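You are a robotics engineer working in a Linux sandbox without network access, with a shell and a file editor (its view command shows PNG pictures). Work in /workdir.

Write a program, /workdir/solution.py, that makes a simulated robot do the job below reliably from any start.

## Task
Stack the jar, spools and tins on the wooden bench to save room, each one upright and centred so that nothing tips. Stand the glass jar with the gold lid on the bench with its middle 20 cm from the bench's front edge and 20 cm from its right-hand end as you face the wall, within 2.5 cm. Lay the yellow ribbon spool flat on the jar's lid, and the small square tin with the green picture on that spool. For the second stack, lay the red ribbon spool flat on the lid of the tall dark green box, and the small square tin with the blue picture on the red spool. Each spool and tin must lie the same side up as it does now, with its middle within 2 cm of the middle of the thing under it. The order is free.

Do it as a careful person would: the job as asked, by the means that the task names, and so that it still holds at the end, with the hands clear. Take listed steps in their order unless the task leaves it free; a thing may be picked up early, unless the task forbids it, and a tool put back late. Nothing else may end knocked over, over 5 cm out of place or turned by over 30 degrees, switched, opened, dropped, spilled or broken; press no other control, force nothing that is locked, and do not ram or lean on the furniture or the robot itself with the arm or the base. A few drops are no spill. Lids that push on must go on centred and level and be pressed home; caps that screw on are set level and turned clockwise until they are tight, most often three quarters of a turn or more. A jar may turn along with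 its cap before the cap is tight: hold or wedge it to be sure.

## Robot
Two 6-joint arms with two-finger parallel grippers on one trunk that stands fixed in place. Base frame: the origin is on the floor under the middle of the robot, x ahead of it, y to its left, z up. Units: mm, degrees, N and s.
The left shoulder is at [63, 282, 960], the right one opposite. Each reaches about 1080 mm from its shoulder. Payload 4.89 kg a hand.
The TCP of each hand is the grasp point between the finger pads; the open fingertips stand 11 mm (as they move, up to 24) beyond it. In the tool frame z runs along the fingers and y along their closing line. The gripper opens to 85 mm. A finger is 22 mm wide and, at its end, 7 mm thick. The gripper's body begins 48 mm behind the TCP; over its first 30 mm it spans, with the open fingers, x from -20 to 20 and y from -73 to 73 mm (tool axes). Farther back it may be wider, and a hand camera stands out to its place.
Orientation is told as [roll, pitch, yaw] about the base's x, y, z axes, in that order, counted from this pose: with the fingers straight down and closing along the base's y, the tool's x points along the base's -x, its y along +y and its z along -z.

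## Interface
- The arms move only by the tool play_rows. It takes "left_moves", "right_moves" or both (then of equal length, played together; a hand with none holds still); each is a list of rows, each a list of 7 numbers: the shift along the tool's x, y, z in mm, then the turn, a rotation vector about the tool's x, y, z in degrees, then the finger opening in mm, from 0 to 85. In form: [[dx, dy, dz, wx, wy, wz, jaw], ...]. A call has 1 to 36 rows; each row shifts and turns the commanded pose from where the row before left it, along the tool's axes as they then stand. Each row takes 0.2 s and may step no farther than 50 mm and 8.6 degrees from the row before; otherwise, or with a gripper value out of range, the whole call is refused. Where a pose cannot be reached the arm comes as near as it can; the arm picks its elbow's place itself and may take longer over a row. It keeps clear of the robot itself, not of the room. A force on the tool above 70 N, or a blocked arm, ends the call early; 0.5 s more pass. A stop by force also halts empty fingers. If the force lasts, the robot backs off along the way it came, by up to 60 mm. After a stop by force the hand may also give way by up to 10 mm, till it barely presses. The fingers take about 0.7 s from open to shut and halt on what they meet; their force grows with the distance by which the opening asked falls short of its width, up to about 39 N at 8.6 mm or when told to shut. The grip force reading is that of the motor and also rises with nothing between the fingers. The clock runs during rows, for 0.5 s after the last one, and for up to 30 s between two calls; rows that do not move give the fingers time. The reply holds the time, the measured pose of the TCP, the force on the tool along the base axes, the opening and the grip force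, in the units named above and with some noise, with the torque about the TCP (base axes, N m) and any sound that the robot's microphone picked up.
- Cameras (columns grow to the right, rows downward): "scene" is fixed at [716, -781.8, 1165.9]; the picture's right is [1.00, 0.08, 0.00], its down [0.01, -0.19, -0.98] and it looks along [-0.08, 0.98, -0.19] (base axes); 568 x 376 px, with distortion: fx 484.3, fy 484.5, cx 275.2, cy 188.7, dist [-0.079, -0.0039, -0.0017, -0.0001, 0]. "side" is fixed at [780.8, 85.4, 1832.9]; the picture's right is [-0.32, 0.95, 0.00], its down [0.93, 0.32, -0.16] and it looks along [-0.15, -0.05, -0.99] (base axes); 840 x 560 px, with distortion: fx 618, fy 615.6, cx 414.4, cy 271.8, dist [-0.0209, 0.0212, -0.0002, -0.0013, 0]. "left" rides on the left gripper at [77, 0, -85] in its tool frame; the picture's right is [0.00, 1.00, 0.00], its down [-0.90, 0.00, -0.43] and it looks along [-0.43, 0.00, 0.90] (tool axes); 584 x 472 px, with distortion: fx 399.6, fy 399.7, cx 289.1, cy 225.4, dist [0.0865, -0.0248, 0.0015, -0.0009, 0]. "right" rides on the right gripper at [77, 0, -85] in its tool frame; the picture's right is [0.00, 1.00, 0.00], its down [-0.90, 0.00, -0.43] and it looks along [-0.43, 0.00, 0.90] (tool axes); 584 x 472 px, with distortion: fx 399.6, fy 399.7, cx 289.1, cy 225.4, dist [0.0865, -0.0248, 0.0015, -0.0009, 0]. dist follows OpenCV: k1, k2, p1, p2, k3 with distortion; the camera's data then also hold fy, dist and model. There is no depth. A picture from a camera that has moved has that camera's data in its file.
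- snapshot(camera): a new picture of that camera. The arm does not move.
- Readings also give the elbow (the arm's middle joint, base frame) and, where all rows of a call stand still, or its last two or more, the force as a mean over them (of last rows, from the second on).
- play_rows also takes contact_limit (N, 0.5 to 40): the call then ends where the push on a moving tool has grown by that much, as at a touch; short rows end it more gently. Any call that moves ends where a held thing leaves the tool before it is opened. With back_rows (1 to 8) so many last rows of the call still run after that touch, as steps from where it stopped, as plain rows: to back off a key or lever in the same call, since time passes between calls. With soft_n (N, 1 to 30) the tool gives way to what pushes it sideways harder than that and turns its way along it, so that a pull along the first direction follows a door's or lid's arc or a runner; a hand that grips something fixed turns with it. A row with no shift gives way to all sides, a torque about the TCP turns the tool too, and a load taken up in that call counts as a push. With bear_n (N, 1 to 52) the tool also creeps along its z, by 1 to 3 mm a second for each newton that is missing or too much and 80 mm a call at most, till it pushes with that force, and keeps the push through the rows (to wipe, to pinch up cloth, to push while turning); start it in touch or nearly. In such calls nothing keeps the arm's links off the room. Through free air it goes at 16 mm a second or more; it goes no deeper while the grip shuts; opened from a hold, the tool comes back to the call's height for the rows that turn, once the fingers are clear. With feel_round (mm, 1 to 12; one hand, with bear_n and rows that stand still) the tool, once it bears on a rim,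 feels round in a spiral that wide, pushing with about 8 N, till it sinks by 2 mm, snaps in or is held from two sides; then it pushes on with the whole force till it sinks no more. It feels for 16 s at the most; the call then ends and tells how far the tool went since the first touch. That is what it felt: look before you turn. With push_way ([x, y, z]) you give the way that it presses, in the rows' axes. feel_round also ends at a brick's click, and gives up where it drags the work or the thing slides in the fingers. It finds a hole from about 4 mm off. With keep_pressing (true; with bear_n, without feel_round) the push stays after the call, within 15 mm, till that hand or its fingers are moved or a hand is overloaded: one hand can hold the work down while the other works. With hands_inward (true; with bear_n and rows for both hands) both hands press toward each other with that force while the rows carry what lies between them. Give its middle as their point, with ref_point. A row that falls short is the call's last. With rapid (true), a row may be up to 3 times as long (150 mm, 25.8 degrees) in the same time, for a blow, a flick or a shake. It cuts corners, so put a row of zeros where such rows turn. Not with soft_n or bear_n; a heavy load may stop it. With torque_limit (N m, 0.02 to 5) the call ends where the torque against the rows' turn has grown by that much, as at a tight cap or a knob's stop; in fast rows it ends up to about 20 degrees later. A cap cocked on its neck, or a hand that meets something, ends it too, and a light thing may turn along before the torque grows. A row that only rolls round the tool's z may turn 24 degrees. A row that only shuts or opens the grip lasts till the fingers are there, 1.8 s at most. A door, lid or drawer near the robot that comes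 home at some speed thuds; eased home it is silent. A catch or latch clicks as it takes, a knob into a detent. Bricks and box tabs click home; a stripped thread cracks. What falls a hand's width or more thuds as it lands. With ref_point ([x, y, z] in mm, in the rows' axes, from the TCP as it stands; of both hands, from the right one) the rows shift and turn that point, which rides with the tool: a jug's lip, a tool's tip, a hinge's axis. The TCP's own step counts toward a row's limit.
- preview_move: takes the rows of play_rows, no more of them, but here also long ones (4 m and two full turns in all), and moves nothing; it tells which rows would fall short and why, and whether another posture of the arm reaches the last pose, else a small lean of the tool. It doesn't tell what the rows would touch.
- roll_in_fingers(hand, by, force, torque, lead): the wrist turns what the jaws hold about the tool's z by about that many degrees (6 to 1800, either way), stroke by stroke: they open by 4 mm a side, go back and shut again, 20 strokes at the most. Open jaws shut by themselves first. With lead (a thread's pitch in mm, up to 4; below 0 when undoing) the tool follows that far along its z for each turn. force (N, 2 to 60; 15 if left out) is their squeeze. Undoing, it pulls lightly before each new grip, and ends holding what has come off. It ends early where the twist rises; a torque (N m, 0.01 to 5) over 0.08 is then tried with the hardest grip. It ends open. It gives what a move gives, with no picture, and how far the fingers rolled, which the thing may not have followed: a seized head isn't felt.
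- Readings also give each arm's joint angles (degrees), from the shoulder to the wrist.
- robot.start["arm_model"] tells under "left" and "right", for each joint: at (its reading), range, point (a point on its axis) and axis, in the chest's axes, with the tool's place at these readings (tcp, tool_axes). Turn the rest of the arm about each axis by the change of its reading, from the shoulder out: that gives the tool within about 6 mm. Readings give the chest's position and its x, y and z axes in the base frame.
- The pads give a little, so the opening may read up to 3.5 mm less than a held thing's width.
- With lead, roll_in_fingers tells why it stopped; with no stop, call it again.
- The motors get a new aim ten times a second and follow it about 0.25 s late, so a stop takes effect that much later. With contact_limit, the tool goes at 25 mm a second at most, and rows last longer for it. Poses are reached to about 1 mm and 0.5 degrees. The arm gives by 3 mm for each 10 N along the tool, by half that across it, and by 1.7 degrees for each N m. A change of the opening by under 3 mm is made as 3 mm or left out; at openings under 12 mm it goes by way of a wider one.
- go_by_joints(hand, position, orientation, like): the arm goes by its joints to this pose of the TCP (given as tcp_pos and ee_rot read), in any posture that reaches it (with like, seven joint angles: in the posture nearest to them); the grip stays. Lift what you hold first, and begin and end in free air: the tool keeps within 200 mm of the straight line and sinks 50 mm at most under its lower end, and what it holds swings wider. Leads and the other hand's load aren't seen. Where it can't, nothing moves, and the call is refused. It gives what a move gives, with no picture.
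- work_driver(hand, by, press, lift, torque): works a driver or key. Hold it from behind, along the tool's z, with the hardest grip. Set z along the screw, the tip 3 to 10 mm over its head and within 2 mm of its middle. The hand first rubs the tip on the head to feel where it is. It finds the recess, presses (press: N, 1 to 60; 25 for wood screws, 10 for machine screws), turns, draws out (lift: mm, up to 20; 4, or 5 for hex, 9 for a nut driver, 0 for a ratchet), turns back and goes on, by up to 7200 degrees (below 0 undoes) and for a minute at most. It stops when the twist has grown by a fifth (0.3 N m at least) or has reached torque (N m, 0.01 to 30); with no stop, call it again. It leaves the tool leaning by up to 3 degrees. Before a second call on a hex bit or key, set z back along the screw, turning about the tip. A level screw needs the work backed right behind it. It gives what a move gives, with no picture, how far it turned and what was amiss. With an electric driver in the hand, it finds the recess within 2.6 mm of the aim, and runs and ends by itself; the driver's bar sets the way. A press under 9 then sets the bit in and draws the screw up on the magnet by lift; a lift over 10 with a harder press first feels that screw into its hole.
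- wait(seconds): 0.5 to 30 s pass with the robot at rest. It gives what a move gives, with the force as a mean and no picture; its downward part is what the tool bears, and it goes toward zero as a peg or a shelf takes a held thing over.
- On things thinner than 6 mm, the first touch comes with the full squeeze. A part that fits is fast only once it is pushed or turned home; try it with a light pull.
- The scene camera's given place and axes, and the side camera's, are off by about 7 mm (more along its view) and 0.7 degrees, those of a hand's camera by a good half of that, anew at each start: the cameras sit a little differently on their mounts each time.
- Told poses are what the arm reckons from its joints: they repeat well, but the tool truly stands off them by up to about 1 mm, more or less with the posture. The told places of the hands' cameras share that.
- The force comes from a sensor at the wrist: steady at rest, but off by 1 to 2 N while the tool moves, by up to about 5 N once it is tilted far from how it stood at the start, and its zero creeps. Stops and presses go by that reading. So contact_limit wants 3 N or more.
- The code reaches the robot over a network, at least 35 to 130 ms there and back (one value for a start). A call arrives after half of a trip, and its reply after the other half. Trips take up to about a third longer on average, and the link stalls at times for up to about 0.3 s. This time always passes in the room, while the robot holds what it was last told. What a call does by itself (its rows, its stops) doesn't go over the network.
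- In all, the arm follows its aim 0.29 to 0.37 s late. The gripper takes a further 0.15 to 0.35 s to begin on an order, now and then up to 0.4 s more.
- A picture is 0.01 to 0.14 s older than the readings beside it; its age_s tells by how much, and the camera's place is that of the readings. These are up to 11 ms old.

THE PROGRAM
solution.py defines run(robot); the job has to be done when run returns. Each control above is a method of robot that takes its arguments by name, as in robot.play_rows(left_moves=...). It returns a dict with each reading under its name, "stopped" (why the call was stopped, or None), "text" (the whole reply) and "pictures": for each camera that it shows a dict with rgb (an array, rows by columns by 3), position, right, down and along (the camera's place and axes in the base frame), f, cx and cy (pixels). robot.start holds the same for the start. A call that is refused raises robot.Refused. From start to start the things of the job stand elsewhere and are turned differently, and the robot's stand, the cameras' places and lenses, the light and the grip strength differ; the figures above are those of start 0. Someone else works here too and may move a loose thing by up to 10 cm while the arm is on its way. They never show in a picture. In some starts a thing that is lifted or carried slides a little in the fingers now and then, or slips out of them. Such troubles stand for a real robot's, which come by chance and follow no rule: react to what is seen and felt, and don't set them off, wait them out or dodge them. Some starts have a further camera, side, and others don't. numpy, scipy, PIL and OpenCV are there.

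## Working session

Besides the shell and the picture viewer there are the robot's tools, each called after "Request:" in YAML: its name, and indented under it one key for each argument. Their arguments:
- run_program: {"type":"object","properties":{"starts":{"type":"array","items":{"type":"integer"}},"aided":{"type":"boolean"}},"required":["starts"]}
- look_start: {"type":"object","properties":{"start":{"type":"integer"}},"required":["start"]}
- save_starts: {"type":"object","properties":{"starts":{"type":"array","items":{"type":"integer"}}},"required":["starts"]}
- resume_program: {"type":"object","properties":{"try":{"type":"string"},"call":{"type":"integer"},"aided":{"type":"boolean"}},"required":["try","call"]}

Start 0 reads:
time_s: 0.0
left_tcp_pos: [475.7, 296.1, 1200.3]
left_ee_rot: [0.0, 0.0, 0.0]
left_force: [0.0, 0.0, 0.0]
left_moment: [0.0, 0.0, 0.0]
left_finger_gap: 85.3
left_finger_force: 0.1
left_joint angles: [-1.4, -10.1, 0.0, 90.7, 80.6, 90.0, -1.4]
left_elbow: [-14.1, 410.9, 1377.8]
right_tcp_pos: [516.7, -218.0, 1189.1]
right_ee_rot: [0.0, 0.0, -0.1]
right_force: [0.0, 0.0, 0.0]
right_moment: [0.0, 0.0, 0.0]
right_finger_gap: 85.3
right_finger_force: 0.1
right_joint angles: [8.3, -1.1, 0.0, 84.3, 83.2, 90.0, 8.4]
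right_elbow: [51.0, -414.0, 1385.0]
chest position: [0.0, -0.2, 960.1]
chest axes: [[1.0, -0.0004, 0.0], [0.0004, 1.0, 0.0], [0.0, 0.0, 1.0]]
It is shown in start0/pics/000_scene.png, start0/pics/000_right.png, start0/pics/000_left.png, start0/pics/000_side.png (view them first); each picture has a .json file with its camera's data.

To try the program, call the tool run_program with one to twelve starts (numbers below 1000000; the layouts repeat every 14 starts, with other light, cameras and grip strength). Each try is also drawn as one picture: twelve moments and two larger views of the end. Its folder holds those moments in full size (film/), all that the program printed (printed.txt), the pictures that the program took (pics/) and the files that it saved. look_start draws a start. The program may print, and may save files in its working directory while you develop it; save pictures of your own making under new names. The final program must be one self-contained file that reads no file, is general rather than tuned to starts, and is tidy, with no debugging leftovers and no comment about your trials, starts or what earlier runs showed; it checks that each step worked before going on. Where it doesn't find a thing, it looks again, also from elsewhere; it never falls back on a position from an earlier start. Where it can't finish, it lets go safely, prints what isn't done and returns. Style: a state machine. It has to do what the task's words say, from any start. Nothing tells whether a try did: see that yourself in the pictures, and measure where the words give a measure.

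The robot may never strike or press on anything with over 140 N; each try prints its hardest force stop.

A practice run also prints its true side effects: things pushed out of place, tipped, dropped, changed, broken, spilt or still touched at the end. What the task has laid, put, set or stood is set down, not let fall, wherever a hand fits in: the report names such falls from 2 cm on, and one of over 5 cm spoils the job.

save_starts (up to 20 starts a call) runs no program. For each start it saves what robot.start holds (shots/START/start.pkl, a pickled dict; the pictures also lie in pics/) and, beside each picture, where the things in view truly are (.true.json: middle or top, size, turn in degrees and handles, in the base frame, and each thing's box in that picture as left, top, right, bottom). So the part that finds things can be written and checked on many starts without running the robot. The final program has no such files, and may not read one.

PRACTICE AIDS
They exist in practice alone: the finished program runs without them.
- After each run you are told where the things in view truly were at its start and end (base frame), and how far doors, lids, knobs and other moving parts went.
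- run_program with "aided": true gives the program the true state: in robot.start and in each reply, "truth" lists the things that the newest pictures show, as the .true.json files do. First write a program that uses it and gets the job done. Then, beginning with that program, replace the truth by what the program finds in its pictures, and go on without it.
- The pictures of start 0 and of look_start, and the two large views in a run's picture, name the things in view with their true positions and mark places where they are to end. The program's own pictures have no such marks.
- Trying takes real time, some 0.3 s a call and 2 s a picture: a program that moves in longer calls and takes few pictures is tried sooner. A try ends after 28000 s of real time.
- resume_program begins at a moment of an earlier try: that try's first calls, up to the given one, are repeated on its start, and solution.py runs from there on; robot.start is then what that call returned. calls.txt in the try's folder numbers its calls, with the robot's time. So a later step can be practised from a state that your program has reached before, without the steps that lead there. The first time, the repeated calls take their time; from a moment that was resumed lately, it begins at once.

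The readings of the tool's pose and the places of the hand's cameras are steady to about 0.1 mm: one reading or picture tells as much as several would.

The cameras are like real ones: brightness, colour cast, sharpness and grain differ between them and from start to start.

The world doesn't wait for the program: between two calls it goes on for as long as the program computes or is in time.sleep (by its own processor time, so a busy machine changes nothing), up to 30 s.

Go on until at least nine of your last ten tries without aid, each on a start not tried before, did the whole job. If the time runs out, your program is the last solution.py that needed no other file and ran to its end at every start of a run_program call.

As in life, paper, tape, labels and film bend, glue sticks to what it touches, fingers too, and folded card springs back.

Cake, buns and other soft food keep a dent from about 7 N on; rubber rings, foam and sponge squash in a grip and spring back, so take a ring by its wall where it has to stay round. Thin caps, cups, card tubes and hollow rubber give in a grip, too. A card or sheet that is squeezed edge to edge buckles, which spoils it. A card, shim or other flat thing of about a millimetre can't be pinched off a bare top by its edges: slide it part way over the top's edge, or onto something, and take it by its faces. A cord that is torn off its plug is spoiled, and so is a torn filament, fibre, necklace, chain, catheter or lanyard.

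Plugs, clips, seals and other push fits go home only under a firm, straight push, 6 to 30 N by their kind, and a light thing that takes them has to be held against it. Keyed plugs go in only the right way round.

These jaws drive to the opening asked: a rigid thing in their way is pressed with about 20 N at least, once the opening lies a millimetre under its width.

```bash
cd /workdir; ls -laR . | head -50; cat start0/pics/*.json; nproc; free -g; python3 -c "import cv2, scipy, numpy; print(cv2.__version__, scipy.__version__, numpy.__version__)"; pip list 2>/dev/null
```

```text
.:
total 16
drwxr-xr-x  4 agent agent 4096 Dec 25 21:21 .
drwxr-xr-x 22 root  root  4096 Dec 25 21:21 ..
drwxr-xr-x  2 agent agent 4096 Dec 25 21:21 pics
drwxr-xr-x  3 agent agent 4096 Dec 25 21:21 start0

./pics:
total 8
drwxr-xr-x 2 agent agent 4096 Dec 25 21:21 .
drwxr-xr-x 4 agent agent 4096 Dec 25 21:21 ..

./start0:
total 12
drwxr-xr-x 3 agent agent 4096 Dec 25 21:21 .
drwxr-xr-x 4 agent agent 4096 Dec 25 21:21 ..
drwxr-xr-x 2 agent agent 4096 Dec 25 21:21 pics

./start0/pics:
total 1616
drwxr-xr-x 2 agent agent   4096 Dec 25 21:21 .
drwxr-xr-x 3 agent agent   4096 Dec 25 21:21 ..
-rw-r--r-- 1 agent agent    272 Jan  1  1970 000_left.json
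-rw-r--r-- 1 agent agent 415954 Jan  1  1970 000_left.png
-rw-r--r-- 1 agent agent    270 Jan  1  1970 000_right.json
-rw-r--r-- 1 agent agent 300261 Jan  1  1970 000_right.png
-rw-r--r-- 1 agent agent    274 Jan  1  1970 000_scene.json
-rw-r--r-- 1 agent agent 306288 Jan  1  1970 000_scene.png
-rw-r--r-- 1 agent agent    275 Jan  1  1970 000_side.json
-rw-r--r-- 1 agent agent 600748 Jan  1  1970 000_side.png
{"position": [399.6, 296.4, 1285.5], "right": [0.0004, 1.0, 0.0012], "down": [0.9033, -0.0009, 0.4291], "along": [0.4291, 0.0009, -0.9033], "f": 399.6, "cx": 289.1, "cy": 225.4, "fy": 399.7, "dist": [0.0865, -0.0248, 0.0015, -0.0009, 0], "model": "radial", "age_s": 0.052}{"position": [439.4, -218.1, 1273.5], "right": [0.001, 1.0, -0.0], "down": [0.9034, -0.001, 0.4289], "along": [0.4289, -0.0004, -0.9034], "f": 399.6, "cx": 289.1, "cy": 225.4, "fy": 399.7, "dist": [0.0865, -0.0248, 0.0015, -0.0009, 0], "model": "radial", "age_s": 0.023}{"position": [716.0, -781.8, 1165.9], "right": [0.997, 0.0774, 0.0], "down": [0.0145, -0.187, -0.9822], "along": [-0.0761, 0.9793, -0.1876], "f": 484.3, "cx": 275.2, "cy": 188.7, "fy": 484.5, "dist": [-0.079, -0.0039, -0.0017, -0.0001, 0], "model": "radial", "age_s": 0.085}{"position": [780.8, 85.4, 1832.9], "right": [-0.3229, 0.9464, 0.0], "down": [0.9337, 0.3185, -0.1635], "along": [-0.1547, -0.0528, -0.9865], "f": 618.0, "cx": 414.4, "cy": 271.8, "fy": 615.6, "dist": [-0.0209, 0.0212, -0.0002, -0.0013, 0], "model": "radial", "age_s": 0.092}2
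               total        used        free      shared  buff/cache   available
Mem:               3           0           3           0           0           3
Swap:              0           0           0
4.12.0 1.16.1 2.3.5
```

View /workdir/start0/pics/000_scene.png

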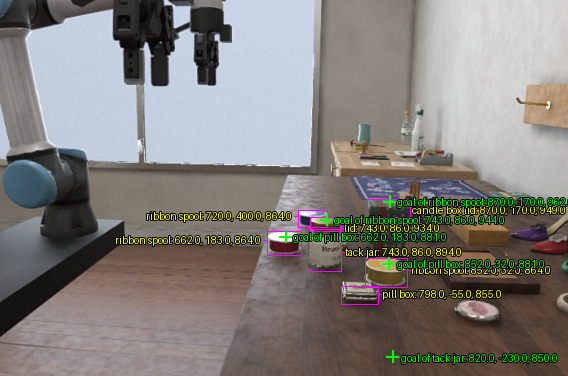

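View /workdir/start0/pics/000_side.png

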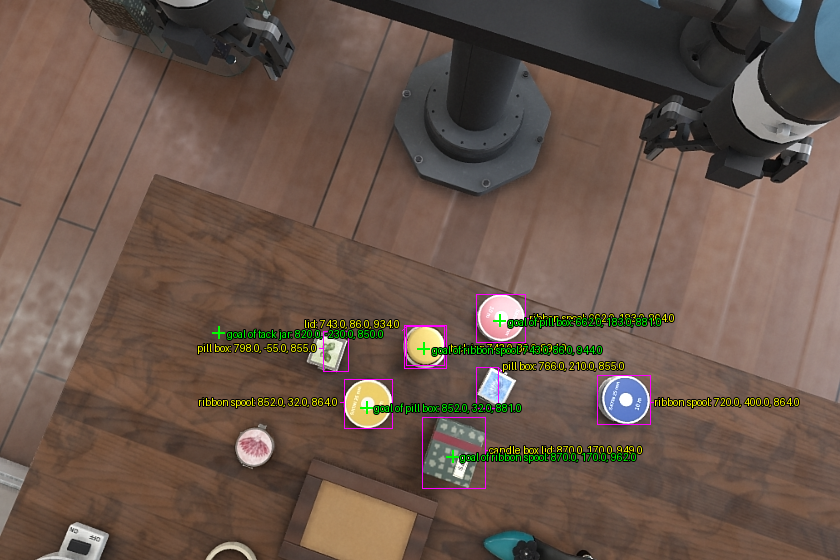

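View /workdir/start0/pics/000_left.png

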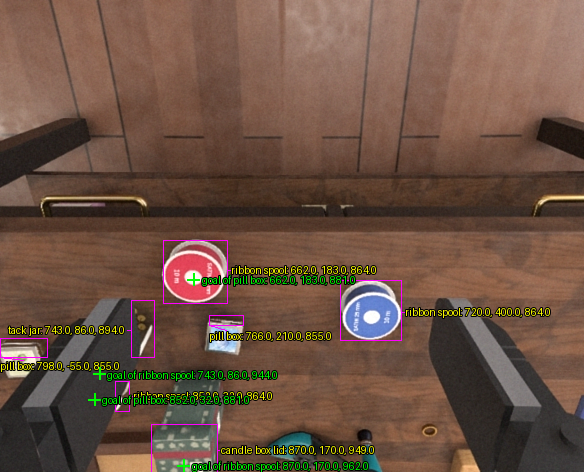

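View /workdir/start0/pics/000_right.png

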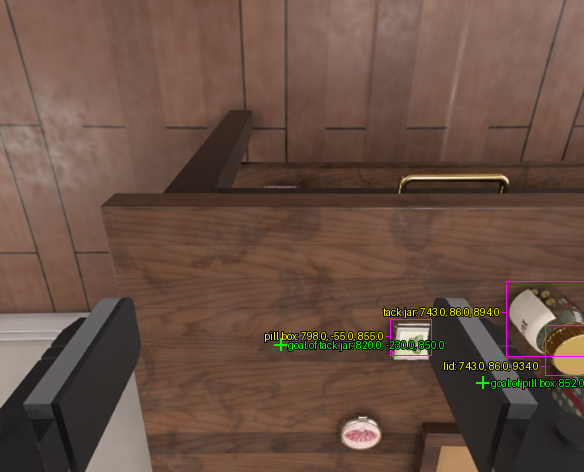

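Request:
save_starts:
  starts: [0,1,2,3,4,5,6,7,8,9,10,11,12,13,14,15,16,17,18,19]

```text
shots/0: start.pkl, pics/000_scene.true.json, pics/000_right.true.json, pics/000_left.true.json, pics/000_side.true.json
shots/1: start.pkl, pics/000_scene.true.json, pics/000_right.true.json, pics/000_left.true.json, pics/000_side.true.json
shots/2: start.pkl, pics/000_scene.true.json, pics/000_right.true.json, pics/000_left.true.json, pics/000_side.true.json
shots/3: start.pkl, pics/000_scene.true.json, pics/000_right.true.json, pics/000_left.true.json, pics/000_side.true.json
shots/4: start.pkl, pics/000_scene.true.json, pics/000_right.true.json, pics/000_left.true.json, pics/000_side.true.json
shots/5: start.pkl, pics/000_scene.true.json, pics/000_right.true.json, pics/000_left.true.json, pics/000_side.true.json
shots/6: start.pkl, pics/000_scene.true.json, pics/000_right.true.json, pics/000_left.true.json, pics/000_side.true.json
shots/7: start.pkl, pics/000_scene.true.json, pics/000_right.true.json, pics/000_left.true.json, pics/000_side.true.json
shots/8: start.pkl, pics/000_scene.true.json, pics/000_right.true.json, pics/000_left.true.json, pics/000_side.true.json
shots/9: start.pkl, pics/000_scene.true.json, pics/000_right.true.json, pics/000_left.true.json, pics/000_side.true.json
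shots/10: start.pkl, pics/000_scene.true.json, pics/000_right.true.json, pics/000_left.true.json, pics/000_side.true.json
shots/11: start.pkl, pics/000_scene.true.json, pics/000_right.true.json, pics/000_left.true.json, pics/000_side.true.json
shots/12: start.pkl, pics/000_scene.true.json, pics/000_right.true.json, pics/000_left.true.json, pics/000_side.true.json
shots/13: start.pkl, pics/000_scene.true.json, pics/000_right.true.json, pics/000_left.true.json, pics/000_side.true.json
shots/14: start.pkl, pics/000_scene.true.json, pics/000_right.true.json, pics/000_left.true.json, pics/000_side.true.json
shots/15: start.pkl, pics/000_scene.true.json, pics/000_right.true.json, pics/000_left.true.json, pics/000_side.true.json
shots/16: start.pkl, pics/000_scene.true.json, pics/000_right.true.json, pics/000_left.true.json, pics/000_side.true.json
shots/17: start.pkl, pics/000_scene.true.json, pics/000_right.true.json, pics/000_left.true.json, pics/000_side.true.json
shots/18: start.pkl, pics/000_scene.true.json, pics/000_right.true.json, pics/000_left.true.json, pics/000_side.true.json
shots/19: start.pkl, pics/000_scene.true.json, pics/000_right.true.json, pics/000_left.true.json, pics/000_side.true.json
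```

```bash
cd /workdir; ls shots/0 shots/0/pics shots/1/pics; cat shots/0/pics/000_side.true.json; echo; python3 -c "
import pickle
d=pickle.load(open('shots/0/start.pkl','rb'))
for k,v in d.items():
    if k=='pictures':
        for c,p in v.items(): print(c,{a:(b if a!='rgb' else b.shape) for a,b in p.items()})
    else: print(k,repr(v))
"
```

```text
shots/0:
pics
start.pkl

shots/0/pics:
000_left.json
000_left.png
000_left.true.json
000_right.json
000_right.png
000_right.true.json
000_scene.json
000_scene.png
000_scene.true.json
000_side.json
000_side.png
000_side.true.json

shots/1/pics:
000_left.json
000_left.png
000_left.true.json
000_right.json
000_right.png
000_right.true.json
000_scene.json
000_scene.png
000_scene.true.json
000_side.json
000_side.png
000_side.true.json
{"time_s": 0.0, "things": [{"name": "tack jar", "centre": [743.0, 86.0, 894.0], "size": [64.0, 64.0, 88.0], "yaw": 61.0, "tilt": 0, "foot_top_z": [850.0, 938.0], "box": [404, 325, 446, 368]}, {"name": "ribbon spool", "centre": [852.0, 32.0, 864.0], "size": [72.0, 72.0, 28.0], "yaw": -177.0, "tilt": 0, "foot_top_z": [850.0, 878.0], "box": [344, 379, 392, 428]}, {"name": "pill box", "centre": [798.0, -55.0, 855.0], "size": [52.0, 50.0, 11.0], "yaw": 1.0, "tilt": 0, "foot_top_z": [850.0, 861.0], "box": [323, 331, 348, 371]}, {"name": "ribbon spool", "centre": [662.0, 183.0, 864.0], "size": [72.0, 72.0, 28.0], "yaw": -6.0, "tilt": 0, "foot_top_z": [850.0, 878.0], "box": [476, 294, 525, 342]}, {"name": "candle box lid", "centre": [870.0, 170.0, 949.0], "size": [78.0, 68.0, 20.0], "yaw": 180.0, "tilt": 0, "foot_top_z": [939.0, 959.0], "box": [422, 417, 485, 488]}, {"name": "pill box", "centre": [766.0, 210.0, 855.0], "size": [50.0, 46.0, 10.0], "yaw": 171.0, "tilt": 0, "foot_top_z": [850.0, 860.0],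 "box": [476, 367, 498, 408]}, {"name": "ribbon spool", "centre": [720.0, 400.0, 864.0], "size": [72.0, 72.0, 28.0], "yaw": 180.0, "tilt": 0, "foot_top_z": [850.0, 878.0], "box": [597, 375, 650, 424]}, {"name": "lid", "centre": [743.0, 86.0, 934.0], "size": [54.0, 54.0, 15.0], "yaw": 61.0, "tilt": 0, "foot_top_z": [926.0, 941.0], "box": [406, 326, 444, 365]}]}
stopped None
text 'time_s: 0.0\nleft_tcp_pos: [475.7, 296.1, 1200.3]\nleft_ee_rot: [0.0, 0.0, 0.0]\nleft_force: [0.0, 0.0, 0.0]\nleft_moment: [0.0, 0.0, 0.0]\nleft_finger_gap: 85.3\nleft_finger_force: 0.1\nleft_joint angles: [-1.4, -10.1, 0.0, 90.7, 80.6, 90.0, -1.4]\nleft_elbow: [-14.1, 410.9, 1377.8]\nright_tcp_pos: [516.7, -218.0, 1189.1]\nright_ee_rot: [0.0, 0.0, -0.1]\nright_force: [0.0, 0.0, 0.0]\nright_moment: [0.0, 0.0, 0.0]\nright_finger_gap: 85.3\nright_finger_force: 0.1\nright_joint angles: [8.3, -1.1, 0.0, 84.3, 83.2, 90.0, 8.4]\nright_elbow: [51.0, -414.0, 1385.0]\nchest position: [0.0, -0.2, 960.1]\nchest axes: [[1.0, -0.0004, 0.0], [0.0004, 1.0, 0.0], [0.0, 0.0, 1.0]]'
time_s 0.0
left_tcp_pos [475.7, 296.1, 1200.3]
left_ee_rot [0.0, 0.0, 0.0]
left_force [0.0, 0.0, 0.0]
left_moment [0.0, 0.0, 0.0]
left_finger_gap 85.3
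left_finger_force 0.1
left_joint angles [-1.4, -10.1, 0.0, 90.7, 80.6, 90.0, -1.4]
left_elbow [-14.1, 410.9, 1377.8]
right_tcp_pos [516.7, -218.0, 1189.1]
right_ee_rot [0.0, 0.0, -0.1]
right_force [0.0, 0.0, 0.0]
right_moment [0.0, 0.0, 0.0]
right_finger_gap 85.3
right_finger_force 0.1
right_joint angles [8.3, -1.1, 0.0, 84.3, 83.2, 90.0, 8.4]
right_elbow [51.0, -414.0, 1385.0]
chest position [0.0, -0.2, 960.1]
chest axes [[1.0, -0.0004, 0.0], [0.0004, 1.0, 0.0], [0.0, 0.0, 1.0]]
scene {'position': array([ 716. , -781.8, 1165.9]), 'right': array([0.997 , 0.0774, 0.    ]), 'down': array([ 0.0145, -0.187 , -0.9822]), 'along': array([-0.0761,  0.9793, -0.1876]), 'f': 484.3, 'cx': 275.2, 'cy': 188.7, 'fy': 484.5, 'dist': array([-0.079 , -0.0039, -0.0017, -0.0001,  0.    ]), 'model': 'radial', 'age_s': 0.085, 'rgb': (376, 568, 3)}
right {'position': array([ 439.4, -218.1, 1273.5]), 'right': array([ 0.001,  1.   , -0.   ]), 'down': array([ 0.9034, -0.001 ,  0.4289]), 'along': array([ 4.289e-01, -4.000e-04, -9.034e-01]), 'f': 399.6, 'cx': 289.1, 'cy': 225.4, 'fy': 399.7, 'dist': array([ 0.0865, -0.0248,  0.0015, -0.0009,  0.    ]), 'model': 'radial', 'age_s': 0.023, 'rgb': (472, 584, 3)}
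left {'position': array([ 399.6,  296.4, 1285.5]), 'right': array([4.0e-04, 1.0e+00, 1.2e-03]), 'down': array([ 9.033e-01, -9.000e-04,  4.291e-01]), 'along': array([ 4.291e-01,  9.000e-04, -9.033e-01]), 'f': 399.6, 'cx': 289.1, 'cy': 225.4, 'fy': 399.7, 'dist': array([ 0.0865, -0.0248,  0.0015, -0.0009,  0.    ]), 'model': 'radial', 'age_s': 0.052, 'rgb': (472, 584, 3)}
side {'position': array([ 780.8,   85.4, 1832.9]), 'right': array([-0.3229,  0.9464,  0.    ]), 'down': array([ 0.9337,  0.3185, -0.1635]), 'along': array([-0.1547, -0.0528, -0.9865]), 'f': 618.0, 'cx': 414.4, 'cy': 271.8, 'fy': 615.6, 'dist': array([-0.0209,  0.0212, -0.0002, -0.0013,  0.    ]), 'model': 'radial', 'age_s': 0.092, 'rgb': (560, 840, 3)}
arm_model {'left': {'at': [-1.4, -10.07, 0.0, 90.7, 80.62, 90.04, -1.41], 'range': [[-170.0, 170.0], [-95.0, 112.0], [0.0, 0.0], [2.0, 164.0], [-66.0, 273.0], [-170.0, 170.0], [-175.0, 175.0]], 'point': [[60.0, 420.0, 0.0], [63.4, 282.0, 0.0], [63.4, 282.0, 0.0], [-14.1, 411.2, 418.5], [372.5, 420.6, 482.3], [375.6, 293.7, 482.3], [475.6, 296.2, 382.2]], 'axis': [[0.0, 0.0, -1.0], [-0.0245, 0.9997, 0.0], [0.0, 0.0, 0.0], [-0.0245, 0.9997, 0.0], [0.0245, -0.9997, 0.0], [0.9997, 0.0245, -0.0001], [0.0002, -0.0007, 1.0]], 'slides': [False, False, False, False, False, False, False], 'tcp': [475.6, 296.3, 240.2], 'tool_axes': [[-1.0, 0.0002, 0.0002], [0.0002, 1.0, 0.0007], [-0.0002, 0.0007, -1.0]]}, 'right': {'at': [8.34, -1.06, 0.0, 84.29, 83.22, 90.01, 8.39], 'range': [[-170.0, 170.0], [-95.0, 112.0], [0.0, 0.0], [2.0, 164.0], [-66.0, 273.0], [-170.0, 170.0], [-175.0, 175.0]], 'point': [[60.0, -420.0, 0.0], [40.0, -283.5, 0.0], [40.0, -283.5, 0.0], [51.2, -414.2, 424.9], [436.4, -357.8, 471.1], [418.0, -232.1, 471.1], [516.9, -217.6, 371.1]], 'axis': [[0.0, 0.0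, 1.0], [-0.145, 0.9894, 0.0], [0.0, 0.0, 0.0], [-0.145, 0.9894, 0.0], [0.145, -0.9894, 0.0], [-0.9894, -0.145, 0.0002], [-0.0002, -0.0002, -1.0]], 'slides': [False, False, False, False, False, False, False], 'tcp': [516.9, -217.6, 229.1], 'tool_axes': [[-1.0, 0.001, 0.0002], [0.001, 1.0, -0.0002], [-0.0002, -0.0002, -1.0]]}}
```

```bash
cd /workdir; cat > dump.py <<'E'
import pickle, json, sys
import numpy as np
for s in map(int, sys.argv[1:]):
    d=pickle.load(open(f'shots/{s}/start.pkl','rb'))
    print('== ',s, list(d['pictures']), d['left_tcp_pos'], d['right_tcp_pos'], d['left_ee_rot'], d['right_ee_rot'], d['chest position'], d['chest axes'][0])
    for c in d['pictures']:
        p=d['pictures'][c]
        print('   cam',c,p['rgb'].shape,p['position'],p['along'],p['f'])
    th={}
    for c in d['pictures']:
        for t in json.load(open(f'shots/{s}/pics/000_{c}.true.json'))['things']:
            th[(t['name'],tuple(t['centre']))]=t
    for k in sorted(th):
        t=th[k]; print('     ',t['name'],t['centre'],t['size'],t['yaw'],t['foot_top_z'], {a:b for a,b in t.items() if a not in('name','centre','size','yaw','foot_top_z','box','tilt')})
E
python3 dump.py $(seq 0 15)
```

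```text
==  0 ['scene', 'right', 'left', 'side'] [475.7, 296.1, 1200.3] [516.7, -218.0, 1189.1] [0.0, 0.0, 0.0] [0.0, 0.0, -0.1] [0.0, -0.2, 960.1] [1.0, -0.0004, 0.0]
   cam scene (376, 568, 3) [ 716.  -781.8 1165.9] [-0.0761  0.9793 -0.1876] 484.3
   cam right (472, 584, 3) [ 439.4 -218.1 1273.5] [ 4.289e-01 -4.000e-04 -9.034e-01] 399.6
   cam left (472, 584, 3) [ 399.6  296.4 1285.5] [ 4.291e-01  9.000e-04 -9.033e-01] 399.6
   cam side (560, 840, 3) [ 780.8   85.4 1832.9] [-0.1547 -0.0528 -0.9865] 618.0
      candle box lid [870.0, 170.0, 949.0] [78.0, 68.0, 20.0] 180.0 [939.0, 959.0] {}
      lid [743.0, 86.0, 934.0] [54.0, 54.0, 15.0] 61.0 [926.0, 941.0] {}
      pill box [766.0, 210.0, 855.0] [50.0, 46.0, 10.0] 171.0 [850.0, 860.0] {}
      pill box [798.0, -55.0, 855.0] [52.0, 50.0, 11.0] 1.0 [850.0, 861.0] {}
      ribbon spool [662.0, 183.0, 864.0] [72.0, 72.0, 28.0] -6.0 [850.0, 878.0] {}
      ribbon spool [720.0, 400.0, 864.0] [72.0, 72.0, 28.0] 180.0 [850.0, 878.0] {}
      ribbon spool [852.0, 32.0, 864.0] [72.0, 72.0, 28.0] -177.0 [850.0, 878.0] {}
      tack jar [743.0, 86.0, 894.0] [64.0, 64.0, 88.0] 61.0 [850.0, 938.0] {}
==  1 ['scene', 'right', 'left', 'side'] [542.0, 255.6, 1143.5] [529.3, -185.3, 1109.2] [0.0, 0.0, 0.0] [0.0, 0.0, -0.1] [-0.0, 0.1, 960.1] [1.0, -0.0004, 0.0]
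   cam scene (376, 568, 3) [ 252.7  813.  1226.3] [ 0.5854 -0.7695 -0.2553] 484.3
   cam right (472, 584, 3) [ 452.2 -184.4 1193.3] [ 0.4299  0.001  -0.9029] 399.6
   cam left (472, 584, 3) [ 465.5  255.4 1228.5] [ 0.4296  0.0015 -0.903 ] 399.6
   cam side (560, 840, 3) [ 544.8 -106.8 1871.1] [ 0.2234  0.1835 -0.9573] 526.4Traceback (most recent call last):
  File "/workdir/dump.py", line 12, in <module>
    th[(t['name'],tuple(t['centre']))]=t
                        ~^^^^^^^^^^
KeyError: 'centre'
```

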